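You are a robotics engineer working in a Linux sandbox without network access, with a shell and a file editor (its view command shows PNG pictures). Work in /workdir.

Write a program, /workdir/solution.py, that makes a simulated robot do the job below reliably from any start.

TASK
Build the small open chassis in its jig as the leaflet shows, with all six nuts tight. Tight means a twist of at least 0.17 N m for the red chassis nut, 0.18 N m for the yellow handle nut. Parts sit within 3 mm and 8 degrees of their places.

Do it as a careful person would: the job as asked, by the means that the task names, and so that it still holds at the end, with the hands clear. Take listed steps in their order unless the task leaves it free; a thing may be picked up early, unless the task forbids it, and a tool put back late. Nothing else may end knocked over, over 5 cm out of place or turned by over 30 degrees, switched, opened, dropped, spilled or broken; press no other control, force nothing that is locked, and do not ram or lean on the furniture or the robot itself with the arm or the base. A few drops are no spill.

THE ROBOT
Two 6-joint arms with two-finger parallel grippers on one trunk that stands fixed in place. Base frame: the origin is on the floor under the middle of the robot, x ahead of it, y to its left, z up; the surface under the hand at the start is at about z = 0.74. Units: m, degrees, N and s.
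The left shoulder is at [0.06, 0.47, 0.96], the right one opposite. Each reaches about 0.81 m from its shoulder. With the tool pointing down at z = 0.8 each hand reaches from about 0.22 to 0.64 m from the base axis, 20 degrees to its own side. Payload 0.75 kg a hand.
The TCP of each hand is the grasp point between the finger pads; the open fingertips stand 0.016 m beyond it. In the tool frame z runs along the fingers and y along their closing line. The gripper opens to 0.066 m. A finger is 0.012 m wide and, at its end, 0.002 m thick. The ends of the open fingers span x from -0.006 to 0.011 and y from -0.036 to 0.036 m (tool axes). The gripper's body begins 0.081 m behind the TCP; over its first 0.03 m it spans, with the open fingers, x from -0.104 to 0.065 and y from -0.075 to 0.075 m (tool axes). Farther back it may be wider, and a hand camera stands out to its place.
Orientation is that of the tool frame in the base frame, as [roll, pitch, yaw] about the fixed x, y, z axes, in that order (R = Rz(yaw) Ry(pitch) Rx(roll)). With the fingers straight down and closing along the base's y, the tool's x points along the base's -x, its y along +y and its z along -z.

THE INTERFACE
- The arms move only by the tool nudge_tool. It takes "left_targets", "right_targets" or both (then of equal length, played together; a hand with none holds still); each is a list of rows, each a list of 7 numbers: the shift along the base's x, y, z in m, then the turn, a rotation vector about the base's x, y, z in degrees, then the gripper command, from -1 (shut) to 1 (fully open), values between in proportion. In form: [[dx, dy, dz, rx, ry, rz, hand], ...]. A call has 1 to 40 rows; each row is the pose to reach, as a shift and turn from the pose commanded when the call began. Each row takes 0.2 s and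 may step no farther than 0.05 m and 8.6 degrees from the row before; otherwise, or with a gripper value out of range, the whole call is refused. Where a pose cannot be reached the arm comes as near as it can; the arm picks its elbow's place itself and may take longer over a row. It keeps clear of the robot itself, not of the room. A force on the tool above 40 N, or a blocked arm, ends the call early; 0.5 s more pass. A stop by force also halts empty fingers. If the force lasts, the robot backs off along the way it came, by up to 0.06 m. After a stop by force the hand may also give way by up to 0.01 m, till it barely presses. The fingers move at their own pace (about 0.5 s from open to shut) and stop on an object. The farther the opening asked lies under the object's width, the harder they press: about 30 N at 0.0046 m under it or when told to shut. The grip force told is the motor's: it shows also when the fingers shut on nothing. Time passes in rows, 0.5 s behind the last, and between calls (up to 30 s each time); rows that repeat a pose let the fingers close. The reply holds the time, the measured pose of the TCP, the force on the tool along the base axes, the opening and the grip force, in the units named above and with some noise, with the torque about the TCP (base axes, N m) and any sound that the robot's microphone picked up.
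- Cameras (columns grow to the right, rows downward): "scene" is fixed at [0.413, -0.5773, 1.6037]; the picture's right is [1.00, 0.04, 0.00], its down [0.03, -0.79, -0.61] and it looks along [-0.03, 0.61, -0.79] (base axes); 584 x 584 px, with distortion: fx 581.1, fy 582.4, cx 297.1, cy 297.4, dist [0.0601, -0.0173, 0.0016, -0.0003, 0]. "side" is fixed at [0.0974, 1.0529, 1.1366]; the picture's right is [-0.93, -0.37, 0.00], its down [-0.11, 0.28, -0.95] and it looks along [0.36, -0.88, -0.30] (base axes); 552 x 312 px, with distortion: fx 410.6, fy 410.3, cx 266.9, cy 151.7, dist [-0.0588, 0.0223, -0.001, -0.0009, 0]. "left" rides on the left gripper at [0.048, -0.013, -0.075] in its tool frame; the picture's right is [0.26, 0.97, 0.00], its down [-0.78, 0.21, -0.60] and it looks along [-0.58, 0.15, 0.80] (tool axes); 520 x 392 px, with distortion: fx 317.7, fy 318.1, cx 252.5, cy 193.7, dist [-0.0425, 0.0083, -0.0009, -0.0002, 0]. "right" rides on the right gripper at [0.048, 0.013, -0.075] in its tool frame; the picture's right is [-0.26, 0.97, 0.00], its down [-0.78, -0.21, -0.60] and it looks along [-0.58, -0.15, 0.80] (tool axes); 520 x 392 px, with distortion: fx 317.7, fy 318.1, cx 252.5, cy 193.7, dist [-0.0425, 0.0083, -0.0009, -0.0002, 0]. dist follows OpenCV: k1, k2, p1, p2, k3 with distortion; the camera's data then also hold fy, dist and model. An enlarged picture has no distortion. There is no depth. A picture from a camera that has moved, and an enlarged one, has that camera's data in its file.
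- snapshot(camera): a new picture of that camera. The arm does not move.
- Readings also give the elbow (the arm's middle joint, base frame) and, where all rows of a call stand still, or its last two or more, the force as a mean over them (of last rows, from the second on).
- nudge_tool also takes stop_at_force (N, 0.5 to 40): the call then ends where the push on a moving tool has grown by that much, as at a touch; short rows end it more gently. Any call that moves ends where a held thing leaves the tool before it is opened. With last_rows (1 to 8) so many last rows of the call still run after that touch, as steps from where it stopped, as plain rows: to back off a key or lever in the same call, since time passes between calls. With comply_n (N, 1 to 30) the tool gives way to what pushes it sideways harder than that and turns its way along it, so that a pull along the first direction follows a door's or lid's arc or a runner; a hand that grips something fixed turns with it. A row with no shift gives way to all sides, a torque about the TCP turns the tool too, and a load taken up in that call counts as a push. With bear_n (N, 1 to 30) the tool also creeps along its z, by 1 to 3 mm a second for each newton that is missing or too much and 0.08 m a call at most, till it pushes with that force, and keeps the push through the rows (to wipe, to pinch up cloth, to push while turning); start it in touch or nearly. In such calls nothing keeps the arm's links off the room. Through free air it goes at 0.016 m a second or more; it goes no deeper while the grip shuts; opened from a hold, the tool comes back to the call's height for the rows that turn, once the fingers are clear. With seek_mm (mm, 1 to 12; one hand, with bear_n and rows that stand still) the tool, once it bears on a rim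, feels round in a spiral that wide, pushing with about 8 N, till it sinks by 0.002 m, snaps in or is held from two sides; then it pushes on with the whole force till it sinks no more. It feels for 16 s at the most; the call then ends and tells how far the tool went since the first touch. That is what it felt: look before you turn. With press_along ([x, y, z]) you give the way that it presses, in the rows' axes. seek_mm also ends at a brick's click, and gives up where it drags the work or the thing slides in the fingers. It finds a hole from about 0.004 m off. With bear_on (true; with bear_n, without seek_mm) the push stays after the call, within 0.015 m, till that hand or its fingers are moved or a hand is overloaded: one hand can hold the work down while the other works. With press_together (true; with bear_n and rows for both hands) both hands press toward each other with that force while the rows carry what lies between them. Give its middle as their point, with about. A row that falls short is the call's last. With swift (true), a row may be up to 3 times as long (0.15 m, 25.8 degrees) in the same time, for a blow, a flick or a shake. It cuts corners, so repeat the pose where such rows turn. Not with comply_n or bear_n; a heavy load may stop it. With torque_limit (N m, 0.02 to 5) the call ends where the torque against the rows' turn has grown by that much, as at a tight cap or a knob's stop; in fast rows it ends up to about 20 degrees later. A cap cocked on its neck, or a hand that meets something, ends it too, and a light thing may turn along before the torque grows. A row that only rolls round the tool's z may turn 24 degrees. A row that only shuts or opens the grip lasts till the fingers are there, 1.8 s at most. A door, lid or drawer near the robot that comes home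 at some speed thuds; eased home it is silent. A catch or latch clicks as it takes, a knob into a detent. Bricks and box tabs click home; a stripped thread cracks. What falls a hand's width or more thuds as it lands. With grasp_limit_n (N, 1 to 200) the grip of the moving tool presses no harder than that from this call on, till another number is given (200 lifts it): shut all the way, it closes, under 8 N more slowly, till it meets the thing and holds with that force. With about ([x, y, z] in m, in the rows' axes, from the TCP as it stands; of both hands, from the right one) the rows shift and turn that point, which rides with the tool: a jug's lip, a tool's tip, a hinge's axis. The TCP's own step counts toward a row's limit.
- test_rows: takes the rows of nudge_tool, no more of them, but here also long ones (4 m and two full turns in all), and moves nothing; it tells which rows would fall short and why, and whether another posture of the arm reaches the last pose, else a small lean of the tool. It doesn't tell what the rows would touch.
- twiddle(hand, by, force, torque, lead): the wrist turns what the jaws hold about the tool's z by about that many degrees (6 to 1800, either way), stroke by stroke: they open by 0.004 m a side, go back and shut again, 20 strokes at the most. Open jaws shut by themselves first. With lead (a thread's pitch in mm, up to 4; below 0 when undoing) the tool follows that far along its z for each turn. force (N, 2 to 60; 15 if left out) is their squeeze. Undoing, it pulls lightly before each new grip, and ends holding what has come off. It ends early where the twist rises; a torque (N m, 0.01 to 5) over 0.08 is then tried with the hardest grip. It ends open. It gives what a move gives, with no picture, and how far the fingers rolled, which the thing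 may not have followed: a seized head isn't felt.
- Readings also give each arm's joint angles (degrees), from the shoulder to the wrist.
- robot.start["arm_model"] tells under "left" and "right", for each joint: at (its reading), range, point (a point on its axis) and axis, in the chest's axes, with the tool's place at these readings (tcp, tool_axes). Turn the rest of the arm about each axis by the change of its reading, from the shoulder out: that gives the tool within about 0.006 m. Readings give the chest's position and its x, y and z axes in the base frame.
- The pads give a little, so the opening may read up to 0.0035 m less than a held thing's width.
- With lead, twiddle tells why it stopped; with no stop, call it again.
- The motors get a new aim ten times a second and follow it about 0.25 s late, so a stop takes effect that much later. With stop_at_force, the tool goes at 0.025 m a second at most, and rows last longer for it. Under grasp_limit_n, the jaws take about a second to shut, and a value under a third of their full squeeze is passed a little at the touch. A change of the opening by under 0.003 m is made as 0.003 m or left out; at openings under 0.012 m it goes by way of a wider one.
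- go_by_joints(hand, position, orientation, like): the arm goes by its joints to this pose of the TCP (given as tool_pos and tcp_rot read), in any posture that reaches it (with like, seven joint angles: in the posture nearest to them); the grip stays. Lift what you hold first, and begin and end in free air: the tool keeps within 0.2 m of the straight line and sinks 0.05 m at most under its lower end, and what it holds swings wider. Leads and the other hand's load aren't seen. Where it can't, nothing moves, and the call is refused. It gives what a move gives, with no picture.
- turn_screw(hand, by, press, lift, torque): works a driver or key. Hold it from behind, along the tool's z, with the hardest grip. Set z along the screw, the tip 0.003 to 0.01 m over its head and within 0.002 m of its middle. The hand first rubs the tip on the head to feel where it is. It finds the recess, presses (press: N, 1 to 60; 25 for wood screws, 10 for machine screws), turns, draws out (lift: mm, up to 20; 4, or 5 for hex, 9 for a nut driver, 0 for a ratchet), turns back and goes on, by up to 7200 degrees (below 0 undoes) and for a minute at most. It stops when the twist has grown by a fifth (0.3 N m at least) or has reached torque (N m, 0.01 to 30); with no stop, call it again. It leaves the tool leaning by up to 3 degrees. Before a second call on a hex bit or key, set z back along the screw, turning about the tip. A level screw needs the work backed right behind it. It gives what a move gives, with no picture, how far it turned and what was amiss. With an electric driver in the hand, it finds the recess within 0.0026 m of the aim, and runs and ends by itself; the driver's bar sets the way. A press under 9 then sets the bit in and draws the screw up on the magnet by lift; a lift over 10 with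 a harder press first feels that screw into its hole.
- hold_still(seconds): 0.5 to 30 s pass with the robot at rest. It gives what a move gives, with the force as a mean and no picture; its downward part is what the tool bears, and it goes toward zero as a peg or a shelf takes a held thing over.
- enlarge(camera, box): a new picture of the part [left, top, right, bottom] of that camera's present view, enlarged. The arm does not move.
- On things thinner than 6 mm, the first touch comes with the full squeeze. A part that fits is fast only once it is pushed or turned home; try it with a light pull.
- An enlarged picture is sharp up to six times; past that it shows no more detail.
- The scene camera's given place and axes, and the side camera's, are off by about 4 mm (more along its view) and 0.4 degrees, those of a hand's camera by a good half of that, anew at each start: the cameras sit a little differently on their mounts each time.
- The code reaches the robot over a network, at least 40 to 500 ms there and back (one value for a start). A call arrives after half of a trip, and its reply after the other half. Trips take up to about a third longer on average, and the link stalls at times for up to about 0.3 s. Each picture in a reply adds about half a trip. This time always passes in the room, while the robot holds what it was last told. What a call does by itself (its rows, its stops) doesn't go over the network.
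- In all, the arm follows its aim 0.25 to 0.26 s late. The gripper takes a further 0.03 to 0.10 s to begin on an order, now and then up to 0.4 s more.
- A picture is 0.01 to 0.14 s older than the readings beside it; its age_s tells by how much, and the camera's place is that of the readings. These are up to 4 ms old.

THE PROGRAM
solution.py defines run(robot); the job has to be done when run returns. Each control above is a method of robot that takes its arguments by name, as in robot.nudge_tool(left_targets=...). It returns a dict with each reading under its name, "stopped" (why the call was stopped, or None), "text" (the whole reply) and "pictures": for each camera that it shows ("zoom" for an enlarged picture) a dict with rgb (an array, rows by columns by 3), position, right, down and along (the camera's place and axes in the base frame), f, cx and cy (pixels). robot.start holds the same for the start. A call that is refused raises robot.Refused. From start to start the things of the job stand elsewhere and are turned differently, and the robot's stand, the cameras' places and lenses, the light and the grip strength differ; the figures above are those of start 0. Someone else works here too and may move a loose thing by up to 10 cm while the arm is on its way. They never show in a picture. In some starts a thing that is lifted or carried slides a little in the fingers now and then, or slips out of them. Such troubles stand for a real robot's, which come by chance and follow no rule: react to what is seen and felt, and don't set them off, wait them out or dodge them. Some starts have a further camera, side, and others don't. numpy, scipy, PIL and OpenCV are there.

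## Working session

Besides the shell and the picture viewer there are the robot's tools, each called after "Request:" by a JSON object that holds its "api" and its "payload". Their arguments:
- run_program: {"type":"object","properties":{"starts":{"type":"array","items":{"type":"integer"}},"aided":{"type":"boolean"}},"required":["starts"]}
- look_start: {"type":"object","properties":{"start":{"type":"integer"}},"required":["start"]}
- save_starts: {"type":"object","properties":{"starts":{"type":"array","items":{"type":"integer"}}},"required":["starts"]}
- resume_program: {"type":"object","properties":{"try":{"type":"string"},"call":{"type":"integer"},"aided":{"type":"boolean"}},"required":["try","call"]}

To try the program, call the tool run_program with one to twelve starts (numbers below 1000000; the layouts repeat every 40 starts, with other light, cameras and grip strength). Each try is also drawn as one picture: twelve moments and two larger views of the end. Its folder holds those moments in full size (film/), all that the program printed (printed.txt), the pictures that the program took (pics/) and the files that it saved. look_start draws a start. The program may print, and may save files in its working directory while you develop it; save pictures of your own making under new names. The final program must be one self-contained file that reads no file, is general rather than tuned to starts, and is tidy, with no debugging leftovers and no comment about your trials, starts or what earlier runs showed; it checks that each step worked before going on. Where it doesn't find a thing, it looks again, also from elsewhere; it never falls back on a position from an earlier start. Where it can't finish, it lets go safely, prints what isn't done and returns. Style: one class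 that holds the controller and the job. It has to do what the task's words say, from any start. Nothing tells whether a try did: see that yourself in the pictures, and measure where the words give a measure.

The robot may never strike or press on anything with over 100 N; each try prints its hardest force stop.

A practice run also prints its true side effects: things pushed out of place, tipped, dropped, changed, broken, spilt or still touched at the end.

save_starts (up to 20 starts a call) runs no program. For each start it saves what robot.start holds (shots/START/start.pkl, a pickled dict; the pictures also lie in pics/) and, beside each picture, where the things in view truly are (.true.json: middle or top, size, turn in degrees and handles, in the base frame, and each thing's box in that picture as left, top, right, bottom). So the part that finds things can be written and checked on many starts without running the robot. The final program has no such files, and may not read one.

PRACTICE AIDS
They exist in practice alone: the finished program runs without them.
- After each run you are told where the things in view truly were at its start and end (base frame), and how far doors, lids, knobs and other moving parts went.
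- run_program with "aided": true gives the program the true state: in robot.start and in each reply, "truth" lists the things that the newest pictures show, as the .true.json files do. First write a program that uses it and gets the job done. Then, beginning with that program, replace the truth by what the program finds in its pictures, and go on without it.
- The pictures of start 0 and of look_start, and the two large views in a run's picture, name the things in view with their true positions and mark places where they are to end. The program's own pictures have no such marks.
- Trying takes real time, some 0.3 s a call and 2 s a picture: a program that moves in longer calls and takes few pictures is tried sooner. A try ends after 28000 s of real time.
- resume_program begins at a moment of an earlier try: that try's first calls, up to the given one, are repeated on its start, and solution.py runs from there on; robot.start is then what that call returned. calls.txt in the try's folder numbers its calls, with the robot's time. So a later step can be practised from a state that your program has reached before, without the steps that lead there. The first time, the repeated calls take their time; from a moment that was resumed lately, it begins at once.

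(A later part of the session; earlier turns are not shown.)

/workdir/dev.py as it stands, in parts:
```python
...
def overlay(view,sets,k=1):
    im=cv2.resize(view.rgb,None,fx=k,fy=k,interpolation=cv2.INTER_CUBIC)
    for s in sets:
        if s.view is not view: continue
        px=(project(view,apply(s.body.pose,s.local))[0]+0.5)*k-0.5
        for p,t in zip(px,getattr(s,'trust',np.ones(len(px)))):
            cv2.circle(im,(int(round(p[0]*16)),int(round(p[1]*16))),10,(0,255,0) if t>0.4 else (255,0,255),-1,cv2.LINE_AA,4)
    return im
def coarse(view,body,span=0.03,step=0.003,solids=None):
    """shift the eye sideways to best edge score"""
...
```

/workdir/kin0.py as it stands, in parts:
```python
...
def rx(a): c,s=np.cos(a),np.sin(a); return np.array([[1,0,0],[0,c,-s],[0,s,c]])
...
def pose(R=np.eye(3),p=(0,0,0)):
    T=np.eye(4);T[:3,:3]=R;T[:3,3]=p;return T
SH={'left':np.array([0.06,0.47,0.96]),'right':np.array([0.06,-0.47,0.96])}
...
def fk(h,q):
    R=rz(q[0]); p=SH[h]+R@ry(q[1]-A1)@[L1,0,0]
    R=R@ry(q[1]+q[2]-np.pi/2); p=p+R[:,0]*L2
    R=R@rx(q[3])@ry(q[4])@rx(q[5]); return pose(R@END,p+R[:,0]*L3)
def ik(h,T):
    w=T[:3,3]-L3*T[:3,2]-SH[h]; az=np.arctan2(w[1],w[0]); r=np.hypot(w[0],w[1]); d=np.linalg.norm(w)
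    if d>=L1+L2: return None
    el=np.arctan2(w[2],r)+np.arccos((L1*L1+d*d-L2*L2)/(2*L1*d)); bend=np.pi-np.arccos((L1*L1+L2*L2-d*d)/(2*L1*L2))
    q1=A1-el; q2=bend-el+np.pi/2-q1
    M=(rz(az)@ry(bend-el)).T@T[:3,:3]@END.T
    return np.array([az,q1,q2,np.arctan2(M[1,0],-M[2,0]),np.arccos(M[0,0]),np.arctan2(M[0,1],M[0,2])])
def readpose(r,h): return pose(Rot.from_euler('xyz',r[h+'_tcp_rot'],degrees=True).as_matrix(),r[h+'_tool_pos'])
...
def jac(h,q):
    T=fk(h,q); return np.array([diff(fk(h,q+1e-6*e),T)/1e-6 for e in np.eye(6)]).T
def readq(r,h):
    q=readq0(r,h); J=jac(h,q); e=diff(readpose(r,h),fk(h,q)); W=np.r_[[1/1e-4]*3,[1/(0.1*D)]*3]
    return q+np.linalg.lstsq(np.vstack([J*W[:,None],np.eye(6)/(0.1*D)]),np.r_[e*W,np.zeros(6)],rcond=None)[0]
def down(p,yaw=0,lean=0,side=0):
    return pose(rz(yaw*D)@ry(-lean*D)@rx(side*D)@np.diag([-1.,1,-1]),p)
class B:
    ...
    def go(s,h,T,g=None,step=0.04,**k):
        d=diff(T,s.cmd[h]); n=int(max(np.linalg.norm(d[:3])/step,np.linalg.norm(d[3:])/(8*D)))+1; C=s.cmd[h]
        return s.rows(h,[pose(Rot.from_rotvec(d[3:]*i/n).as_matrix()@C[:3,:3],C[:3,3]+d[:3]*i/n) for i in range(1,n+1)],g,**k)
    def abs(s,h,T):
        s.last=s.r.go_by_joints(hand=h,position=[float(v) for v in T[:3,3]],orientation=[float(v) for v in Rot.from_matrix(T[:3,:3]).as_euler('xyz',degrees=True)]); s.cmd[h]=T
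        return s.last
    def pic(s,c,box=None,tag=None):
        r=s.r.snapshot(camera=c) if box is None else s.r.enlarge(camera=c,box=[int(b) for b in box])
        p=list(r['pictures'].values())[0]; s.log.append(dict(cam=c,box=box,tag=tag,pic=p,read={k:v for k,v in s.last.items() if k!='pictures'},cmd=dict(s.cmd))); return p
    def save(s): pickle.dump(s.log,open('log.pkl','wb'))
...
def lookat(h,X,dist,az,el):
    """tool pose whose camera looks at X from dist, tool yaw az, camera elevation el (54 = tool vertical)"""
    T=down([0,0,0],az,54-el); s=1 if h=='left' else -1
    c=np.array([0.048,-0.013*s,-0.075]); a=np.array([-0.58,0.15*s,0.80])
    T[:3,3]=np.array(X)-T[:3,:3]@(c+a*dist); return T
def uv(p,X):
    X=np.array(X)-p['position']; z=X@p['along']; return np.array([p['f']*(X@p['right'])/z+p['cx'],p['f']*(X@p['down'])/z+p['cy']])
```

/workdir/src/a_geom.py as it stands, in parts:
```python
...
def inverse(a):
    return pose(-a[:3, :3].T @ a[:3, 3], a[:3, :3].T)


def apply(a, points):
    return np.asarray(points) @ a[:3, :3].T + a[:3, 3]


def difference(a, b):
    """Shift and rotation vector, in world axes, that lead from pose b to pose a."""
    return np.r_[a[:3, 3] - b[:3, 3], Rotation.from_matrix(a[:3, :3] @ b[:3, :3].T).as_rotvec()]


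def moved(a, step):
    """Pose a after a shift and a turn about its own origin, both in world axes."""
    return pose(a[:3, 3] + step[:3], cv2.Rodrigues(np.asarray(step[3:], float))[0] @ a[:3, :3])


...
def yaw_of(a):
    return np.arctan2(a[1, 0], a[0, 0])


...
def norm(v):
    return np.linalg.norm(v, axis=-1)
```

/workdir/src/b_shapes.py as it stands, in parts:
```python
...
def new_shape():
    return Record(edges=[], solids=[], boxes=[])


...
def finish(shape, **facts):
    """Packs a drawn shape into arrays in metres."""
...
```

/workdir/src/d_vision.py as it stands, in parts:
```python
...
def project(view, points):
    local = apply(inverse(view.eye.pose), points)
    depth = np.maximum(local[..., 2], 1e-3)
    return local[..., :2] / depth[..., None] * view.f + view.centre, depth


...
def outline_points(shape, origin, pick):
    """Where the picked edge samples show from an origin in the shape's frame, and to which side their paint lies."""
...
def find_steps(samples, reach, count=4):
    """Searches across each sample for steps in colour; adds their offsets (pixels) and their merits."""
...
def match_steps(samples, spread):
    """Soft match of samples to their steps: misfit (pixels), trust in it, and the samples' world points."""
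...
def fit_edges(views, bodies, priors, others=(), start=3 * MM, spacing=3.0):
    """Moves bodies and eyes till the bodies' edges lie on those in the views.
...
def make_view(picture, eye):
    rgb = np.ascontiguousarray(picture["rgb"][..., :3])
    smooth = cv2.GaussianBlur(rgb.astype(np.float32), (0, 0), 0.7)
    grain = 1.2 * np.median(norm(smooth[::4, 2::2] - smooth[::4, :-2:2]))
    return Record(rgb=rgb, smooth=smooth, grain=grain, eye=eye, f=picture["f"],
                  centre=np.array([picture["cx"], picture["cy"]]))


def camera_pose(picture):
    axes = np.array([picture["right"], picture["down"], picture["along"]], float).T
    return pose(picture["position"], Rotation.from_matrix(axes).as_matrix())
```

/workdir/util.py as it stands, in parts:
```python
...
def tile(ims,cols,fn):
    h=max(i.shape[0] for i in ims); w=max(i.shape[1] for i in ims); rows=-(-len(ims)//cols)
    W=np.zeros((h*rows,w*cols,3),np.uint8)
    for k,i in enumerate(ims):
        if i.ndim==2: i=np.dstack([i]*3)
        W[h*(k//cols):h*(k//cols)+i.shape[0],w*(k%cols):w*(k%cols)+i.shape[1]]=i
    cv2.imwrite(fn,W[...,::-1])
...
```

View /workdir/pics/m1.png

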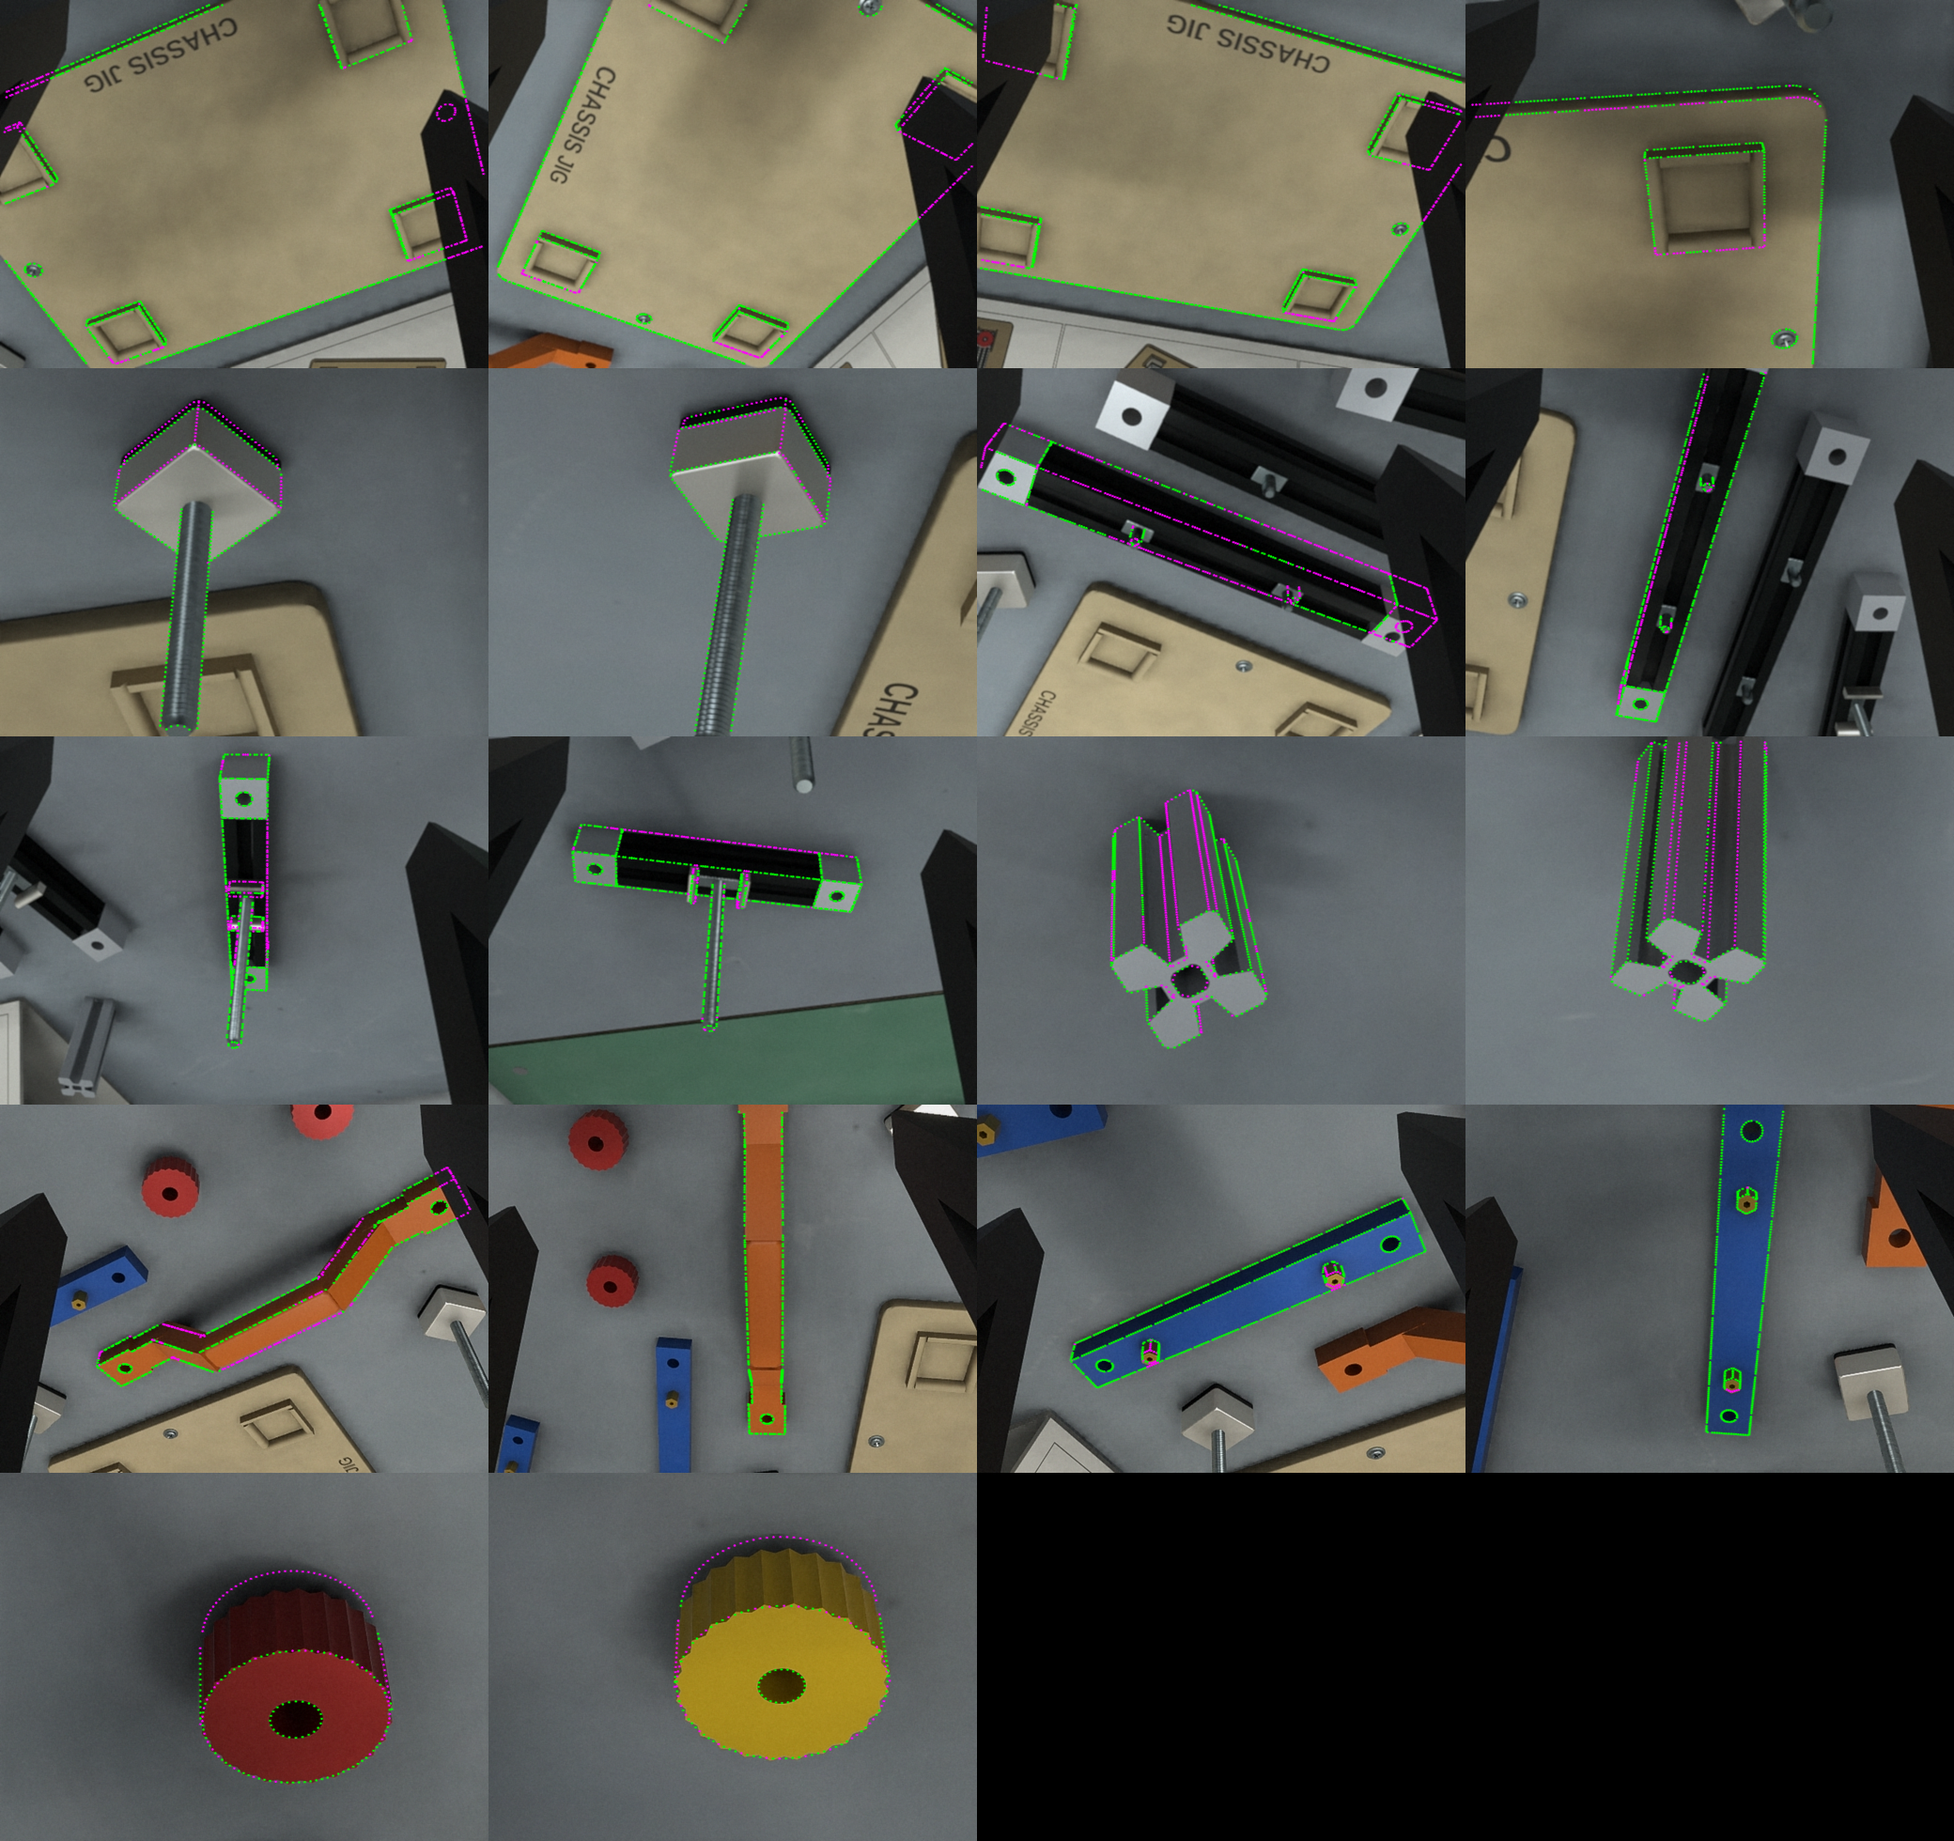

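```bash
cd /workdir; cat > solution.py <<'E'
import sys; sys.path.insert(0,'/workdir')
from kin0 import *
def run(robot):
    b=B(robot); rng=np.random.default_rng(1)
    X=np.array([0.475,0.145 if robot.start['left_tool_pos'][1]>0.3 else 0.0,0.748])
    park={'left':down([0.2,0.75,1.05],60),'right':down([0.2,-0.75,1.05],-60)}
    for h in SH: b.abs(h,park[h])
    p=b.pic('scene',[0,0,584,584],'scene')
    p=robot.start['pictures']['scene']
    u=uv(p,X); w=0.17*p['f']/np.linalg.norm(X-p['position']); b.pic('scene',[u[0]-w,u[1]-w,u[0]+w,u[1]+w],'scenejig')
    for dx in (-.05,.05):
        for dy in (-.08,.08):
            u=uv(p,X+[dx,dy,0]); b.pic('scene',[u[0]-49,u[1]-49,u[0]+49,u[1]+49],'scenejig')
    for h in SH:
        n=0; az0=np.degrees(np.arctan2(*(X-SH[h])[1::-1]))
        while n<36:
            T=lookat(h,X+np.r_[rng.uniform(-.03,.03,2),0],rng.uniform(0.22,0.4),az0+rng.uniform(-70,70),rng.uniform(28,80))
            T[:3,:3]=T[:3,:3]@rx(rng.uniform(-12,12)*D)
            q=ik(h,T)
            if q is None or q[1]>65*D or T[2,3]<0.88 or T[0,3]>0.5 or q[4]>120*D or q[4]<20*D: continue
            try: b.abs(h,T)
            except robot.Refused as e: print(e); continue
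            b.pic(h,[0,0,520,392],'cal'); n+=1
            if n%9==0:
                for s in (1,-1):
                    b.go(h,fk(h,q+s*np.array([2,2,-2,3,3,3])*D)); b.go(h,T); b.pic(h,[0,0,520,392],'hyst')
        b.abs(h,park[h])
    b.abs('right',lookat('right',[0.36,0.12,1.03],0.33,70,0))
    for yaw,g in ((70,1),(-20,1),(-65,1),(-110,1),(70,-0.4),(25,-0.4)):
        b.abs('left',down([0.36,0.12,0.96],yaw,0)); b.go('left',b.cmd['left'],g)
        b.pic('right',[110,60,410,330],tag='grip'); b.pic('left',[0,0,520,392],tag='own')
    b.save()
E
```

```text
(no output)
```

Request:
{"api": "run_program", "payload": {"starts": [0,2]}}

```text
start 0: the program ran to its end; ended at 249 s after 227 calls; force stops 0; side effects: none; picture: runs/008_start0/film.png
truly, at the start (base frame, m): chassis foot middle [0.298, 0.329, 0.773], turned -86.0 degrees; chassis foot middle [0.303, 0.027, 0.773], turned 134.0 degrees; chassis foot middle [0.352, 0.258, 0.773], turned -58.0 degrees; chassis foot middle [0.533, -0.024, 0.773], turned -162.0 degrees; long black rail middle [0.429, 0.329, 0.755], turned 1.0 degrees; black cross rail middle [0.496, 0.438, 0.791], turned 13.0 degrees; silver upright middle [0.319, 0.455, 0.77], turned -45.0 degrees; blue board carrier middle [0.495, -0.078, 0.748], turned 0.0 degrees; long black rail middle [0.461, 0.377, 0.755], turned 2.0 degrees; black cross rail middle [0.55, 0.542, 0.791], turned -21.0 degrees; silver upright middle [0.625, 0.405, 0.77], turned 64.0 degrees; blue board carrier middle [0.561, -0.189, 0.748], turned -16.0 degrees; orange carrying handle middle [0.379, -0.033, 0.758], turned 5.0 degrees; red chassis nut middle [0.315, -0.109, 0.747], turned -87.0 degrees; red chassis nut middle [0.641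, -0.127, 0.747], turned 156.0 degrees; red chassis nut middle [0.386, -0.107, 0.747], turned 89.0 degrees
truly, at the end (base frame, m): chassis foot middle [0.298, 0.329, 0.773], turned -86.0 degrees; chassis foot middle [0.303, 0.027, 0.773], turned 134.0 degrees; chassis foot middle [0.352, 0.258, 0.773], turned -58.0 degrees; chassis foot middle [0.533, -0.024, 0.773], turned -162.0 degrees; long black rail middle [0.429, 0.329, 0.755], turned 1.0 degrees; black cross rail middle [0.496, 0.438, 0.791], turned 13.0 degrees; silver upright middle [0.319, 0.455, 0.77], turned -45.0 degrees; blue board carrier middle [0.495, -0.078, 0.748], turned 0.0 degrees; long black rail middle [0.461, 0.377, 0.755], turned 2.0 degrees; black cross rail middle [0.55, 0.542, 0.791], turned -21.0 degrees; silver upright middle [0.625, 0.405, 0.77], turned 64.0 degrees; blue board carrier middle [0.561, -0.189, 0.748], turned -16.0 degrees; orange carrying handle middle [0.379, -0.033, 0.758], turned 5.0 degrees; red chassis nut middle [0.315, -0.109, 0.747], turned -87.0 degrees; red chassis nut middle [0.641, -0.127, 0.747], turned 156.0 degrees; red chassis nut middle [0.386, -0.107, 0.747], turned 89.0 degrees

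start 2: the program ran to its end; ended at 198 s after 227 calls; force stops 0; side effects: none; picture: runs/008_start2/film.png
truly, at the start (base frame, m): chassis foot middle [0.298, 0.116, 0.773], turned 171.0 degrees; chassis foot middle [0.306, 0.06, 0.773], turned -136.0 degrees; chassis foot middle [0.326, -0.166, 0.773], turned -121.0 degrees; chassis foot middle [0.417, -0.292, 0.773], turned 110.0 degrees; long black rail middle [0.435, 0.182, 0.755], turned 1.0 degrees; black cross rail middle [0.496, 0.301, 0.791], turned -4.0 degrees; silver upright middle [0.697, 0.244, 0.77], turned -151.0 degrees; blue board carrier middle [0.503, -0.221, 0.748], turned -7.0 degrees; long black rail middle [0.501, 0.237, 0.755], turned -8.0 degrees; black cross rail middle [0.523, 0.372, 0.791], turned -15.0 degrees; silver upright middle [0.408, 0.139, 0.77], turned -28.0 degrees; blue board carrier middle [0.537, -0.299, 0.748], turned 0.0 degrees; orange carrying handle middle [0.471, -0.154, 0.758], turned 1.0 degrees; red chassis nut middle [0.354, -0.284, 0.747], turned 84.0 degrees; red chassis nut middle [0.402, -0.401, 0.747], turned -35.0 degrees; red chassis nut middle [0.53, -0.341, 0.747], turned -8.0 degrees
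truly, at the end (base frame, m): chassis foot middle [0.298, 0.116, 0.773], turned 171.0 degrees; chassis foot middle [0.306, 0.06, 0.773], turned -136.0 degrees; chassis foot middle [0.326, -0.166, 0.773], turned -121.0 degrees; chassis foot middle [0.417, -0.292, 0.773], turned 110.0 degrees; long black rail middle [0.435, 0.182, 0.755], turned 1.0 degrees; black cross rail middle [0.496, 0.301, 0.791], turned -4.0 degrees; silver upright middle [0.697, 0.244, 0.77], turned -151.0 degrees; blue board carrier middle [0.503, -0.221, 0.748], turned -7.0 degrees; long black rail middle [0.501, 0.237, 0.755], turned -8.0 degrees; black cross rail middle [0.523, 0.372, 0.791], turned -15.0 degrees; silver upright middle [0.408, 0.139, 0.77], turned -28.0 degrees; blue board carrier middle [0.537, -0.299, 0.748], turned 0.0 degrees; orange carrying handle middle [0.471, -0.154, 0.758], turned 1.0 degrees; red chassis nut middle [0.354, -0.284, 0.747], turned 84.0 degrees; red chassis nut middle [0.402, -0.401, 0.747], turned -35.0 degrees; red chassis nut middle [0.53, -0.341, 0.747], turned -8.0 degrees
```

```bash
cd /workdir; cat > cal1.py <<'E'
from dev import *
import kin0,sys
S={k:finish(f(DIM,new_shape())) for k,f in DRAW.items()}
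for run,y in (('008_start0',0.145),('008_start2',0.0)):
    L=pickle.load(open(f'runs/{run}/log.pkl','rb'))
    jig=Record(shape=S['jig'],pose=pose([0.475,y,0.74]))
    eye=Record(pose=camera_pose(L[1]['pic'])); vs=[make_view(l['pic'],eye) for l in L if l['tag']=='scenejig']
    print([(l['pic']['f'],l['pic']['cx'],l['pic']['cy']) for l in L[:1]+L[6:7]])
    fit_edges(vs[:1],[jig],[(jig,jig.pose,[.02,.02,1e-5,1e-5,1e-5,.1])],start=8*MM)
    sets=fit_edges(vs,[jig],[(jig,jig.pose,[.02,.02,1e-5,1e-5,1e-5,.1]),(eye,eye.pose,[.004]*3+[.007]*3)],start=2*MM)
    print(jig.pose[:3,3]*1e3,yaw_of(jig.pose)/DEG,jig.match,difference(eye.pose,camera_pose(L[1]['pic']))*([1e3]*3+[1/DEG]*3))
    out=[];ims=[];corr={}
    for l in L:
        if l['tag'] not in('cal','hyst'): continue
        h=l['cam']; e0=camera_pose(l['pic']); eye=Record(pose=moved(e0,corr.get(h,np.zeros(6)))); v=make_view(l['pic'],eye)
        coarse(v,jig)
        sets=fit_edges([v],[jig],[(eye,e0,[0.02]*3+[0.1]*3)],start=6*MM)
        d=difference(eye.pose,e0)
        if eye.match>0.45: corr[h]=d
        out.append(dict(h=h,tag=l['tag'],e0=e0,e=eye.pose,cov=eye.covariance,match=eye.match,read=l['read'],pic=l['pic'],jig=jig.pose))
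        ims.append(overlay(v,sets))
    print(np.array([o['match'] for o in out]))
    pickle.dump((out,[(l['pic'],vs[0].eye.pose) for l in L if l['tag']=='scenejig']),open(f'cal_{run}.pkl','wb'))
tile(ims[::11],4,'pics/m1.png')
E
python3 cal1.py
```

```text
[(589.0, 296.7, 297.8), (305.3, 251.9, 192.8)]
[472.97 147.89 739.99] 0.3018832977507521 0.7586662931929371 [ 0.1  -0.12  4.01  0.    0.2  -0.01]
[0.71 0.5  0.57 0.68 0.52 0.58 0.6  0.56 0.64 0.64 0.63 0.54 0.67 0.48 0.58 0.52 0.6  0.59 0.51 0.51 0.52 0.51 0.61 0.51 0.51 0.55 0.46 0.47 0.56 0.44 0.48 0.46 0.47 0.55 0.67 0.48 0.65 0.48 0.59
 0.56 0.51 0.53 0.54 0.54 0.59 0.64 0.6  0.58 0.63 0.66 0.7  0.68 0.6  0.6  0.6  0.69 0.56 0.67 0.67 0.72 0.59 0.65 0.55 0.69 0.69 0.7  0.65 0.63 0.6  0.69 0.56 0.56 0.57 0.53 0.54 0.54 0.54 0.67
 0.62 0.64 0.66 0.49 0.64 0.68 0.57 0.69 0.69 0.69]
[(721.1, 296.8, 297.8), (305.3, 251.9, 192.8)]
[474.23  -4.23 740.  ] 0.012243281468940681 0.6612302933470354 [-0.03  0.02  2.71 -0.14 -0.03  0.  ]
[0.49 0.65 0.61 0.6  0.65 0.62 0.68 0.61 0.63 0.63 0.61 0.63 0.64 0.61 0.58 0.59 0.66 0.62 0.59 0.5  0.51 0.5  0.61 0.48 0.58 0.58 0.6  0.54 0.63 0.71 0.56 0.53 0.53 0.63 0.65 0.67 0.55 0.57 0.69
 0.57 0.67 0.63 0.64 0.63 0.62 0.4  0.61 0.58 0.64 0.55 0.71 0.61 0.68 0.69 0.69 0.66 0.59 0.58 0.62 0.71 0.54 0.66 0.66 0.57 0.57 0.59 0.6  0.55 0.65 0.6  0.64 0.65 0.52 0.56 0.5  0.49 0.49 0.59
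 0.58 0.59 0.7  0.58 0.68 0.69 0.72 0.61 0.61 0.62]
```

```bash
cd /workdir; cat > dimfit.py <<'E'
from dev import *
def build(kind,d,counts=None):
    s=new_shape(); rec=[]
    if counts is None: s.count=lambda n:(rec.append(n),n)[1]
    else: it=iter(counts); s.count=lambda n:next(it)
    return finish(DRAW[kind](d,s)),rec
def dimfit(kind,groups,names,d,iters=5,prior=2.0,start=1.2*MM):
    """groups: list of (views(shared eye), body, eye prior pose, devs)"""
    d=dict(d); d0=dict(d)
    for it in range(iters):
        sh,cn=build(kind,d); shs=[build(kind,{**d,n:d[n]+0.01},cn)[0] for n in names]
        H=np.eye(len(names))/prior**2; g=np.array([d0[n]-d[n] for n in names])/prior**2; ms=[]; allsets=[]
        w=max(start*0.6**it,0.25*MM)
        for vs,body,e0,dev,*oth in groups:
            body.shape=sh; eye=vs[0].eye
            sets=fit_edges(vs,[body],[(eye,e0,dev)],start=w,others=oth[0] if oth else ()); ms.append(body.match); allsets.append(sets)
            A=np.diag(np.r_[np.array(dev)**-2.,np.zeros(len(names))]); b=np.r_[difference(e0,eye.pose)*np.array(dev)**-2.,np.zeros(len(names))]
            for s in sets:
                find_steps(s,max(3,2.5*w*s.scale.mean())); spread=np.maximum(w*s.scale*0.7,0.8); mis,tr,world=match_steps(s,spread)
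                tilt=(s.normal*(s.pixels-s.view.centre)).sum(1)/s.view.f; push=(np.c_[s.normal,-tilt]*s.scale[:,None])@eye.pose[:3,:3].T
                o=apply(inverse(body.pose),eye.pose[:3,3]); l0=outline_points(sh,o,s.pick)[0]
                Jd=np.array([(np.clip((outline_points(x,o,s.pick)[0]-l0)/0.01,-3*MM,3*MM)@body.pose[:3,:3].T*push).sum(1) for x in shs]).T
                J=np.c_[-push,-np.cross(world-eye.pose[:3,3],push),Jd]; W=s.weight*tr/(spread**2)
                A+=J.T@(J*W[:,None]); b+=J.T@(W*mis)
            K=np.linalg.solve(A[:6,:6],A[:6,6:]); H+=A[6:,6:]-A[6:,:6]@K; g+=b[6:]-K.T@b[:6]
        st=np.linalg.solve(H,g)
        for n,x in zip(names,st): d[n]+=x
    sd=np.sqrt(np.diag(np.linalg.inv(H)))
    print(kind,'match %.2f'%np.mean(ms),' '.join('%s=%.2f(%.2f)'%(n,d[n],e) for n,e in zip(names,sd)))
    return d,allsets
if __name__=='__main__':
    G=[]
    for run in ('008_start0','008_start2'):
        out,sc=pickle.load(open(f'cal_{run}.pkl','rb'))
        J=out[0]['jig']
        for o in out[::6]: G.append(([make_view(o['pic'],Record(pose=o['e']))],Record(pose=J),o['e'],[.02]*3+[.1]*3))
        eye=Record(pose=sc[0][1]); G.append(([make_view(p,eye) for p,_ in sc],Record(pose=J),eye.pose,[.01]*3+[.02]*3))
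    V=pickle.load(open('dimviews.pkl','rb'))
    for k,bp,e,e0,a,b in V:
        if k=='jig': G.append(([make_view(b,Record(pose=e))],Record(pose=bp),e,[.02]*3+[.1]*3))
    dimfit('jig',G,'jx jy jz jc jb po pz sy sr'.split(),DIM,iters=7)
    ims=[]
    DIM.update(nz=12,yz=13.5)
    for kind,names in (('foot','fz fc fb fp fq fr fh fk'),('long','rh rp rpr rph'),('cross','rh cr ch ct cT cz cw'),('upright','uh us ui ud uc'),('carrier','bw bz bh bs bsr bsz'),('handle','hz hh hw he hs hn hk hg hgz'),('red','nz nh'),('yellow','yz yh')):
        G=[([make_view(b,Record(pose=e))],Record(pose=bp),e,[.01]*3+[.02]*3) for k,bp,e,e0,a,b in V if k==kind]
        if kind=='long': G=G[1:]
        d,sets=dimfit(kind,G,names.split(),DIM,iters=8,start=1.5*MM)
        ims.append(overlay(G[0][0][0],sets[0]))
    tile(ims,4,'pics/m1.png')
E
python3 dimfit.py
cat > cal2.py <<'E'
from dev import *
import kin0
from scipy.optimize import least_squares
def cam_nom(h):
    s=1 if h=='left' else -1
    return pose([0.048,-0.013*s,-0.075],Rotation.from_matrix(np.array([[0.26*s,0.97,0],[-0.78,0.21*s,-0.6],[-0.58,0.15*s,0.8]]).T).as_matrix())
def grav(h,q):
    # unit-free gravity torques of a mass at the wrist and one at the tool
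    def pts(q):
        T=kin0.fk(h,q); return np.array([T[2,3]-0.1*T[2,2], T[2,3]-0.2*T[2,2]])
    return np.array([(pts(q)-pts(q+1e-6*e))/1e-6 for e in np.eye(6)])
for run in ('008_start0','008_start2'):
  out,sc=pickle.load(open(f'cal_{run}.pkl','rb'))
  for h in HANDS:
    O=[o for o in out if o['h']==h and o['match']>0.42]
    Q=[kin0.readq(o['read'],h) for o in O]
    mounts=[inverse(kin0.fk(h,q))@o['e0'] for q,o in zip(Q,O)]; M=mounts[0]
    dm=np.array([difference(m,M) for m in mounts]); M=moved(M,dm.mean(0))
    print(run,h,'mount',M[:3,3]*1e3,dm.std(0)*([1e3]*3+[1/DEG]*3))
    Gs=[grav(h,q) for q in Q]
    Ls=[np.linalg.cholesky(np.linalg.inv(o['cov']+np.diag([.3e-3]*3+[.05*DEG]*3)**2)).T for o in O]
    def pred(x,i):
        q=Q[i]+x[:6]; q[1:5]+=x[18:22]*Gs[i][1:5,0]; q+=x[22:28]*(Q[i]-np.mean(Q,0))
        A=kin0.fk(h,q); A=moved(pose(kin0.SH[h]),x[6:12])@pose(-kin0.SH[h])@A
        return A@moved(M,x[12:18])
    for name,sd in (('offs',[1e-6,1e-6]),('offs+flex',[.3,1e-6]),('+gain',[.3,.02])):
        SD=np.r_[[.05]*6,[.005]*3,[.005]*3,[.003]*3,[.005]*3,[sd[0]]*4,[sd[1]]*6]
        f=lambda z:np.concatenate([Ls[i]@difference(pred(z*SD,i),O[i]['e']) for i in range(len(O))]+[z])
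        r=least_squares(f,np.zeros(28),loss='soft_l1'); x=r.x*SD
        E=np.array([difference(O[i]['e'],pred(x,i)) for i in range(len(O))])
        Et=np.array([difference(O[i]['e']@pose([0,0,.1]),pred(x,i)@pose([0,0,.1]))[:3] for i in range(len(O))])
        print(' ',name,'cost %.0f'%r.cost,'mad',np.median(abs(E),0)*1.48*([1e3]*3+[1/DEG]*3),'tcp',np.median(abs(Et),0)*1480)
        if name!='offs': print('     off',x[:6]/DEG,'base',x[6:12]*([1e3]*3+[1/DEG]*3),'cam',x[12:18]*([1e3]*3+[1/DEG]*3),'flex',x[18:22]/DEG,'gain',x[22:28]*100)
    hy=[i for i,o in enumerate(O) if o['tag']=='hyst']
    for i,j in zip(hy[::2],hy[1::2]):
        print('     hyst dq',(Q[i]-Q[j])/DEG,'extra dq',np.linalg.solve(kin0.jac(h,Q[i]),difference(O[i]['e']@inverse(M),pred(x,i)@inverse(M))-difference(O[j]['e']@inverse(M),pred(x,j)@inverse(M)))/DEG)
E
python3 cal2.py
```

```text
jig match 0.61 jx=89.79(0.02) jy=124.88(0.03) jz=7.30(0.05) jc=7.93(0.10) jb=1.07(0.06) po=16.40(0.01) pz=5.07(0.02) sy=113.95(0.03) sr=4.57(0.02)
foot match 0.73 fz=14.34(0.15) fc=2.12(0.20) fb=1.43(0.30) fp=2.82(0.11) fq=12.01(0.06) fr=2.93(0.02) fh=66.65(0.52) fk=0.90(0.17)
long match 0.72 rh=3.32(0.09) rp=34.77(0.14) rpr=2.33(0.05) rph=31.62(0.37)
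cross match 0.68 rh=3.34(0.05) cr=2.37(0.03) ch=102.41(0.26) ct=10.23(0.12) cT=13.05(0.14) cz=26.54(0.19) cw=9.37(0.14)
upright match 0.65 uh=2.87(0.03) us=3.52(0.02) ui=0.96(0.05) ud=2.77(0.05) uc=0.98(0.04)
carrier match 0.80 bw=9.02(0.03) bz=8.96(0.09) bh=3.13(0.03) bs=38.01(0.05) bsr=3.52(0.04) bsz=15.94(0.14)
handle match 0.69 hz=9.85(0.19) hh=3.44(0.06) hw=10.15(0.08) he=100.86(0.17) hs=79.00(2.00) hn=7.91(0.07) hk=64.30(0.23) hg=32.41(0.26) hgz=35.20(0.38)
red match 0.64 nz=11.00(0.12) nh=3.31(0.04)
yellow match 0.60 yz=11.78(0.12) yh=3.30(0.04)
008_start0 left mount [ 48.01 -11.42 -75.17] [0.33 0.27 0.34 0.08 0.07 0.07]
  offs cost 374 mad [1.34 1.52 1.32 0.22 0.26 0.12] tcp [1.03 1.3  1.25]
  offs+flex cost 369 mad [1.31 1.57 1.32 0.21 0.26 0.11] tcp [1.01 1.3  1.27]
     off [-0.13 -0.56  0.62  0.79  1.29 -3.92] base [-1.64 -4.15  0.72  0.21  0.05 -0.  ] cam [ 1.32 -2.66 -2.84 -0.15  0.07 -0.01] flex [ 0.92 -0.97 -2.69 -0.18] gain [ 0.  0.  0. -0.  0. -0.]
  +gain cost 355 mad [1.42 1.51 1.49 0.21 0.22 0.12] tcp [1.16 1.11 1.38]
     off [-0.11  0.27 -1.32  0.84  1.19 -3.92] base [-5.44 -1.45  6.39  0.25  0.18 -0.  ] cam [ 0.7  -2.52 -1.76 -0.2   0.02 -0.01] flex [1.37 2.6  1.45 3.87] gain [-0.62  0.49  1.77  1.04  1.91 -0.11]
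     hyst dq [ 0.06  1.9  -0.85  0.33  0.52  0.58] extra dq [-0.18 -0.11  0.06 -0.    0.   -0.31]
     hyst dq [ 0.1   1.67 -1.02  0.54  0.53  0.14] extra dq [ 0.85 -0.12  0.11 -0.56  0.25  1.02]
     hyst dq [-0.24  2.35 -1.47  0.67  0.61  0.46] extra dq [-0.02 -0.   -0.05 -0.04 -0.01 -0.04]
     hyst dq [-0.11  2.08 -1.44  0.58  0.9   0.41] extra dq [-0.   -0.29  0.3  -0.19 -0.34 -0.19]
008_start0 right mount [ 47.93  11.85 -75.07] [0.64 0.51 0.73 0.12 0.1  0.19]
  offs cost 270 mad [0.63 0.73 1.39 0.15 0.17 0.09] tcp [0.64 0.63 1.17]
  offs+flex cost 262 mad [0.61 0.58 1.53 0.17 0.16 0.09] tcp [0.64 0.61 1.33]
     off [ 0.35 -0.65  1.65 -0.36  1.98  3.98] base [ 0.76 -4.21 -3.85 -0.24 -0.24  0.  ] cam [ 0.9   3.13 -2.7  -0.    0.04  0.01] flex [ 1.24 -6.46 -3.64  4.35] gain [-0. -0.  0. -0.  0.  0.]
  +gain cost 255 mad [0.6  0.54 1.44 0.14 0.15 0.08] tcp [0.58 0.63 1.18]
     off [ 0.38 -1.08  1.95 -0.41  1.8   4.02] base [ 0.27 -5.57 -0.92 -0.1  -0.28  0.  ] cam [ 0.38  3.12 -1.82  0.02  0.05  0.01] flex [  2.96  -8.29 -10.98  10.92] gain [ 0.14 -0.06  0.69 -1.17  0.91  0.16]
     hyst dq [ 0.19  1.8  -1.4   0.43  1.31  0.63] extra dq [-0.07 -0.18  0.47 -0.05 -0.39 -0.44]
     hyst dq [-0.21  1.83 -1.49  0.51  0.9   0.66] extra dq [-0.02 -0.03  0.1  -0.15 -0.1  -0.09]
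     hyst dq [-0.3   2.08 -1.21  0.64  0.84  0.2 ] extra dq [ 0.02 -0.37  0.75 -0.09 -0.96 -0.3 ]
     hyst dq [-0.28  0.5   1.51  0.45 -0.78  0.44] extra dq [ 0.15  0.78 -1.56 -0.41  1.04 -0.16]
008_start2 left mount [ 48.07 -11.34 -75.15] [0.23 0.25 0.29 0.05 0.07 0.06]
  offs cost 121 mad [0.58 0.62 1.31 0.11 0.13 0.07] tcp [0.5  0.51 1.1 ]
  offs+flex cost 120 mad [0.53 0.59 1.22 0.11 0.13 0.08] tcp [0.5  0.5  1.08]
     off [-0.5  -0.24  0.22  1.95  1.44 -3.72] base [-1.39 -6.31 -0.59  0.24 -0.01 -0.  ] cam [ 0.74 -0.04 -0.63  0.12  0.19 -0.02] flex [ 0.39 -0.65 -1.    0.8 ] gain [ 0.  0.  0. -0. -0. -0.]
  +gain cost 112 mad [0.54 0.72 1.01 0.11 0.11 0.08] tcp [0.49 0.57 0.84]
     off [-0.53  1.29 -1.64  1.94  1.41 -3.75] base [-2.11 -5.12  1.88  0.18 -0.05 -0.01] cam [ 0.03  0.    0.6   0.11  0.22 -0.02] flex [-1.99  4.94 -2.29 -0.02] gain [ 0.21  1.54  0.91 -0.24  0.63  0.04]
     hyst dq [-0.13  2.35 -2.03  0.39  1.07  0.27] extra dq [ 0.02 -0.15  0.27 -0.06 -0.29 -0.  ]
     hyst dq [ 0.17  1.47 -0.81  0.98  0.09  0.1 ] extra dq [-0.02 -0.01 -0.03  0.03  0.05 -0.12]
     hyst dq [-0.13  1.6  -0.31  0.63  0.1   0.48] extra dq [-0.07 -0.05 -0.07 -0.1   0.17 -0.14]
     hyst dq [ 0.09  1.73 -0.92  0.42  0.54  0.6 ] extra dq [-0.02 -0.04  0.08 -0.1  -0.12 -0.08]
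008_start2 right mount [ 48.08  11.82 -75.11] [0.2  0.21 0.28 0.07 0.05 0.05]
  offs cost 102 mad [0.51 0.82 0.66 0.16 0.08 0.07] tcp [0.52 0.62 0.61]
  offs+flex cost 101 mad [0.5  0.72 0.65 0.14 0.08 0.06] tcp [0.52 0.61 0.63]
     off [ 0.43 -0.11  0.08 -1.5   1.55 -2.22] base [-1.64 -2.7  -0.13 -0.22  0.1   0.  ] cam [-0.15  0.03 -3.62 -0.2   0.27 -0.02] flex [ 0.06 -0.87 -2.55 -0.73] gain [-0.  0.  0.  0.  0. -0.]
  +gain cost 93 mad [0.59 0.66 0.56 0.14 0.07 0.07] tcp [0.61 0.59 0.51]
     off [ 0.46  0.67 -1.28 -1.53  1.52 -2.2 ] base [-2.47 -4.08  2.51 -0.24  0.11  0.  ] cam [-0.27  0.03 -3.01 -0.2   0.27 -0.02] flex [-0.6   2.37  2.56  0.35] gain [-0.25  0.77  0.87  0.75  0.76 -0.04]
     hyst dq [ 0.1   2.18 -1.3   0.41  0.72  1.05] extra dq [-0.07 -0.08  0.12 -0.01 -0.14 -0.03]
     hyst dq [-0.03  1.82 -1.23  0.4   0.69  0.61] extra dq [ 0.05  0.12 -0.21 -0.2   0.19  0.06]
     hyst dq [-0.07  0.92  0.2   0.53  0.08  0.49] extra dq [ 0.02 -0.02  0.23 -0.18 -0.26  0.07]
     hyst dq [-0.17  1.38 -0.55  0.53  0.59  0.6 ] extra dq [ 0.05 -0.01 -0.03 -0.22  0.    0.05]
```

View /workdir/pics/m1.png

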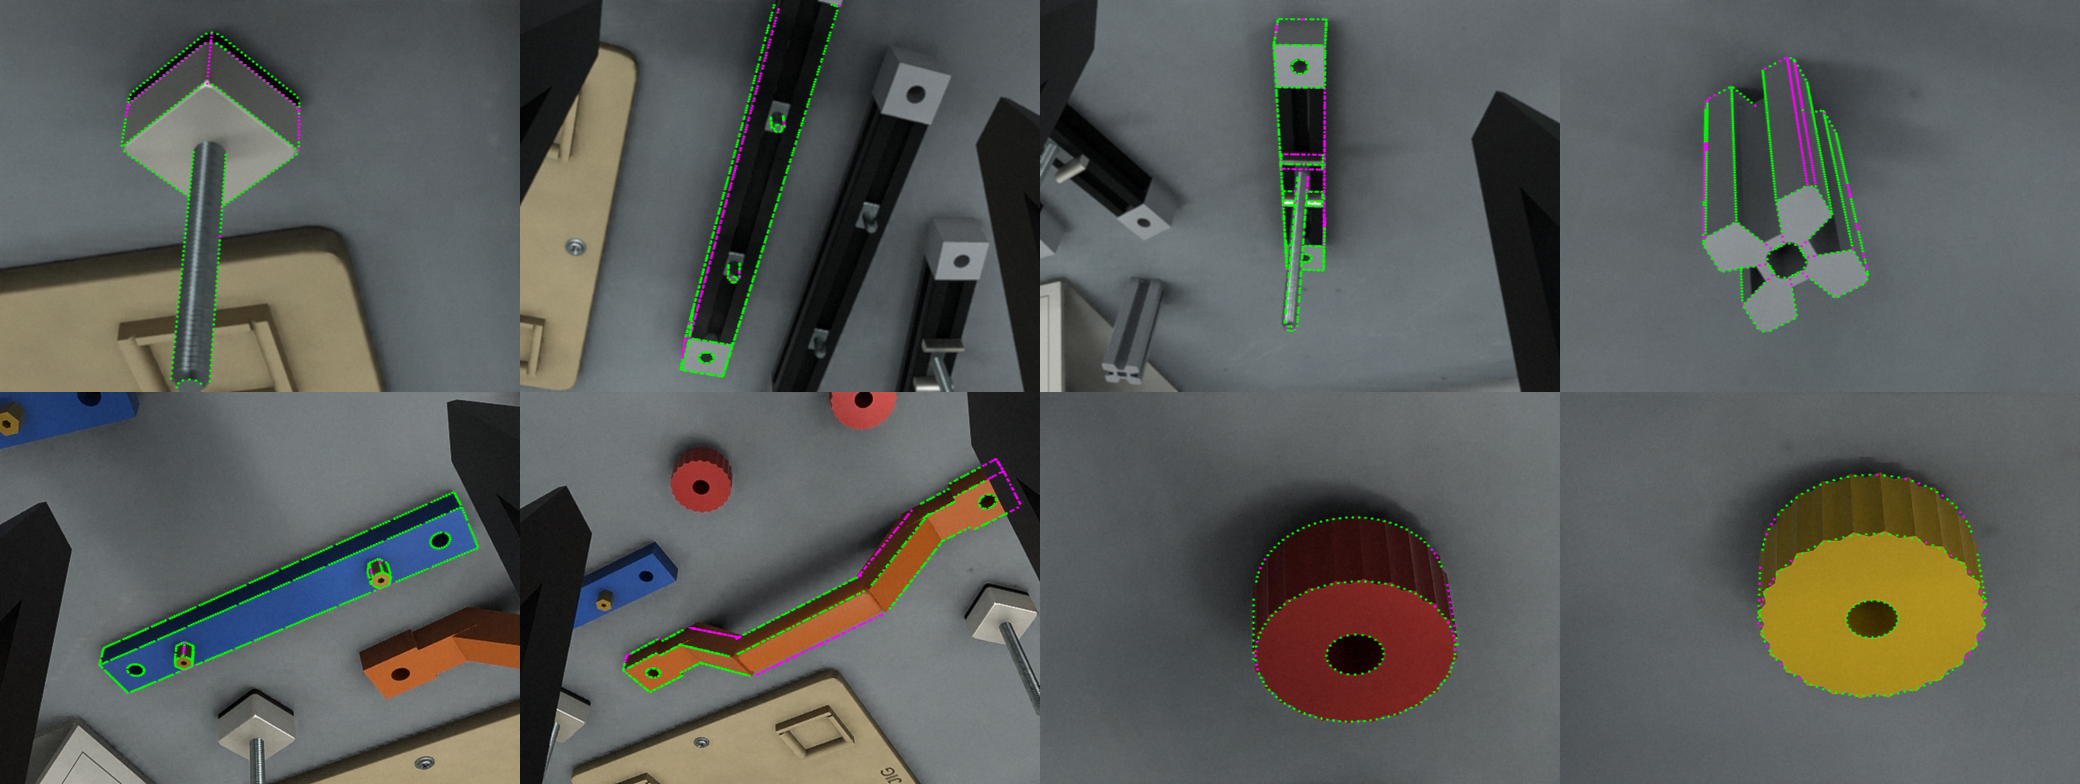

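```bash
cd /workdir; cat > cal3.py <<'E'
from dev import *
import kin0
from scipy.optimize import least_squares
def calibrate(run):
  out,sc=pickle.load(open(f'cal_{run}.pkl','rb')); res={}
  for h in HANDS:
    O=[o for o in out if o['h']==h and o['match']>0.42]
    mounts=[inverse(kin0.readpose(o['read'],h))@o['e0'] for o in O]; M=mounts[0]
    M=moved(M,np.median([difference(m,M) for m in mounts],0))
    Q=[kin0.ik(h,o['e0']@inverse(M)) for o in O]
    Ls=[np.linalg.cholesky(np.linalg.inv(o['cov']+np.diag([.3e-3]*3+[.05*DEG]*3)**2)).T for o in O]
    def tool(x,q,h=h): return moved(pose(kin0.SH[h]),x[6:12])@pose(-kin0.SH[h])@kin0.fk(h,q+x[:6])
    SD=np.r_[[.05]*6,[.005]*3,[.005]*3,[.0015]*3,[.003]*3]
    f=lambda z:np.concatenate([Ls[i]@difference(tool(z*SD,Q[i])@moved(M,(z*SD)[12:]),O[i]['e']) for i in range(len(O))]+[z])
    x=least_squares(f,np.zeros(18),loss='soft_l1').x*SD
    res[h]=(lambda p,x=x,M=M,h=h,tool=tool:tool(x,kin0.ik(h,camera_pose(p)@inverse(M))),moved(M,x[12:]))
    print(h,M[:3,3]*1e3,x[12:]*([1e3]*3+[1/DEG]*3))
  return res
if __name__=='__main__':
  run='008_start2'; res=calibrate(run)
  L=[l for l in pickle.load(open(f'runs/{run}/log.pkl','rb')) if l['tag'] in('grip','own')]
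  ims=[]
  for a,b in list(zip(L[::2],L[1::2])):
    E=res['right'][0](a['pic'])@res['right'][1]; T=res['left'][0](b['pic'])
    v=make_view(a['pic'],Record(pose=E)); o=apply(inverse(T),E[:3,3]); print(o,b['read']['left_finger_gap'])
    ax=EY if abs(o[0])>abs(o[1])*1.2 else EX
    if 0.5<abs(o[0]/o[1])<2: continue
    U,Z=np.meshgrid(np.arange(-.11,.11,.00025),np.arange(-.19,.03,.00025))
    px=project(v,apply(T,U[...,None]*ax+Z[...,None]*EZ))[0].astype(np.float32)
    im=cv2.remap(v.rgb,px,None,cv2.INTER_CUBIC); im=(255*(im/255.)**0.5).astype(np.uint8)
    for k in range(0,880,40):
        c=(255,0,0) if k==440 else (0,200,0); im[::3,k]=c; im[k,::3]=(255,0,0) if k==760 else (0,200,0)
        if k%80==40: cv2.putText(im,str(k//4-110),(k-10,875),0,0.45,(0,0,255)); cv2.putText(im,str(k//4-190),(0,k),0,0.45,(0,0,255))
    ims.append(im)
  tile([ims[0],ims[1]],2,'pics/m1.png')
E
python3 cal3.py
```

```text
left [ 47.97 -11.35 -75.13] [ 0.63 -0.01 -0.82  0.11  0.21 -0.01]
right [ 48.04  11.82 -75.13] [-0.14 -0.13 -3.04 -0.23  0.23 -0.01]
[ 0.33  0.06 -0.09] 0.0659
[ 0.07 -0.33 -0.09] 0.0659
[-0.19 -0.28 -0.09] 0.0659
[-0.33 -0.07 -0.09] 0.0659
[ 0.33  0.06 -0.09] 0.0197
[ 0.28 -0.19 -0.09] 0.0197
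```

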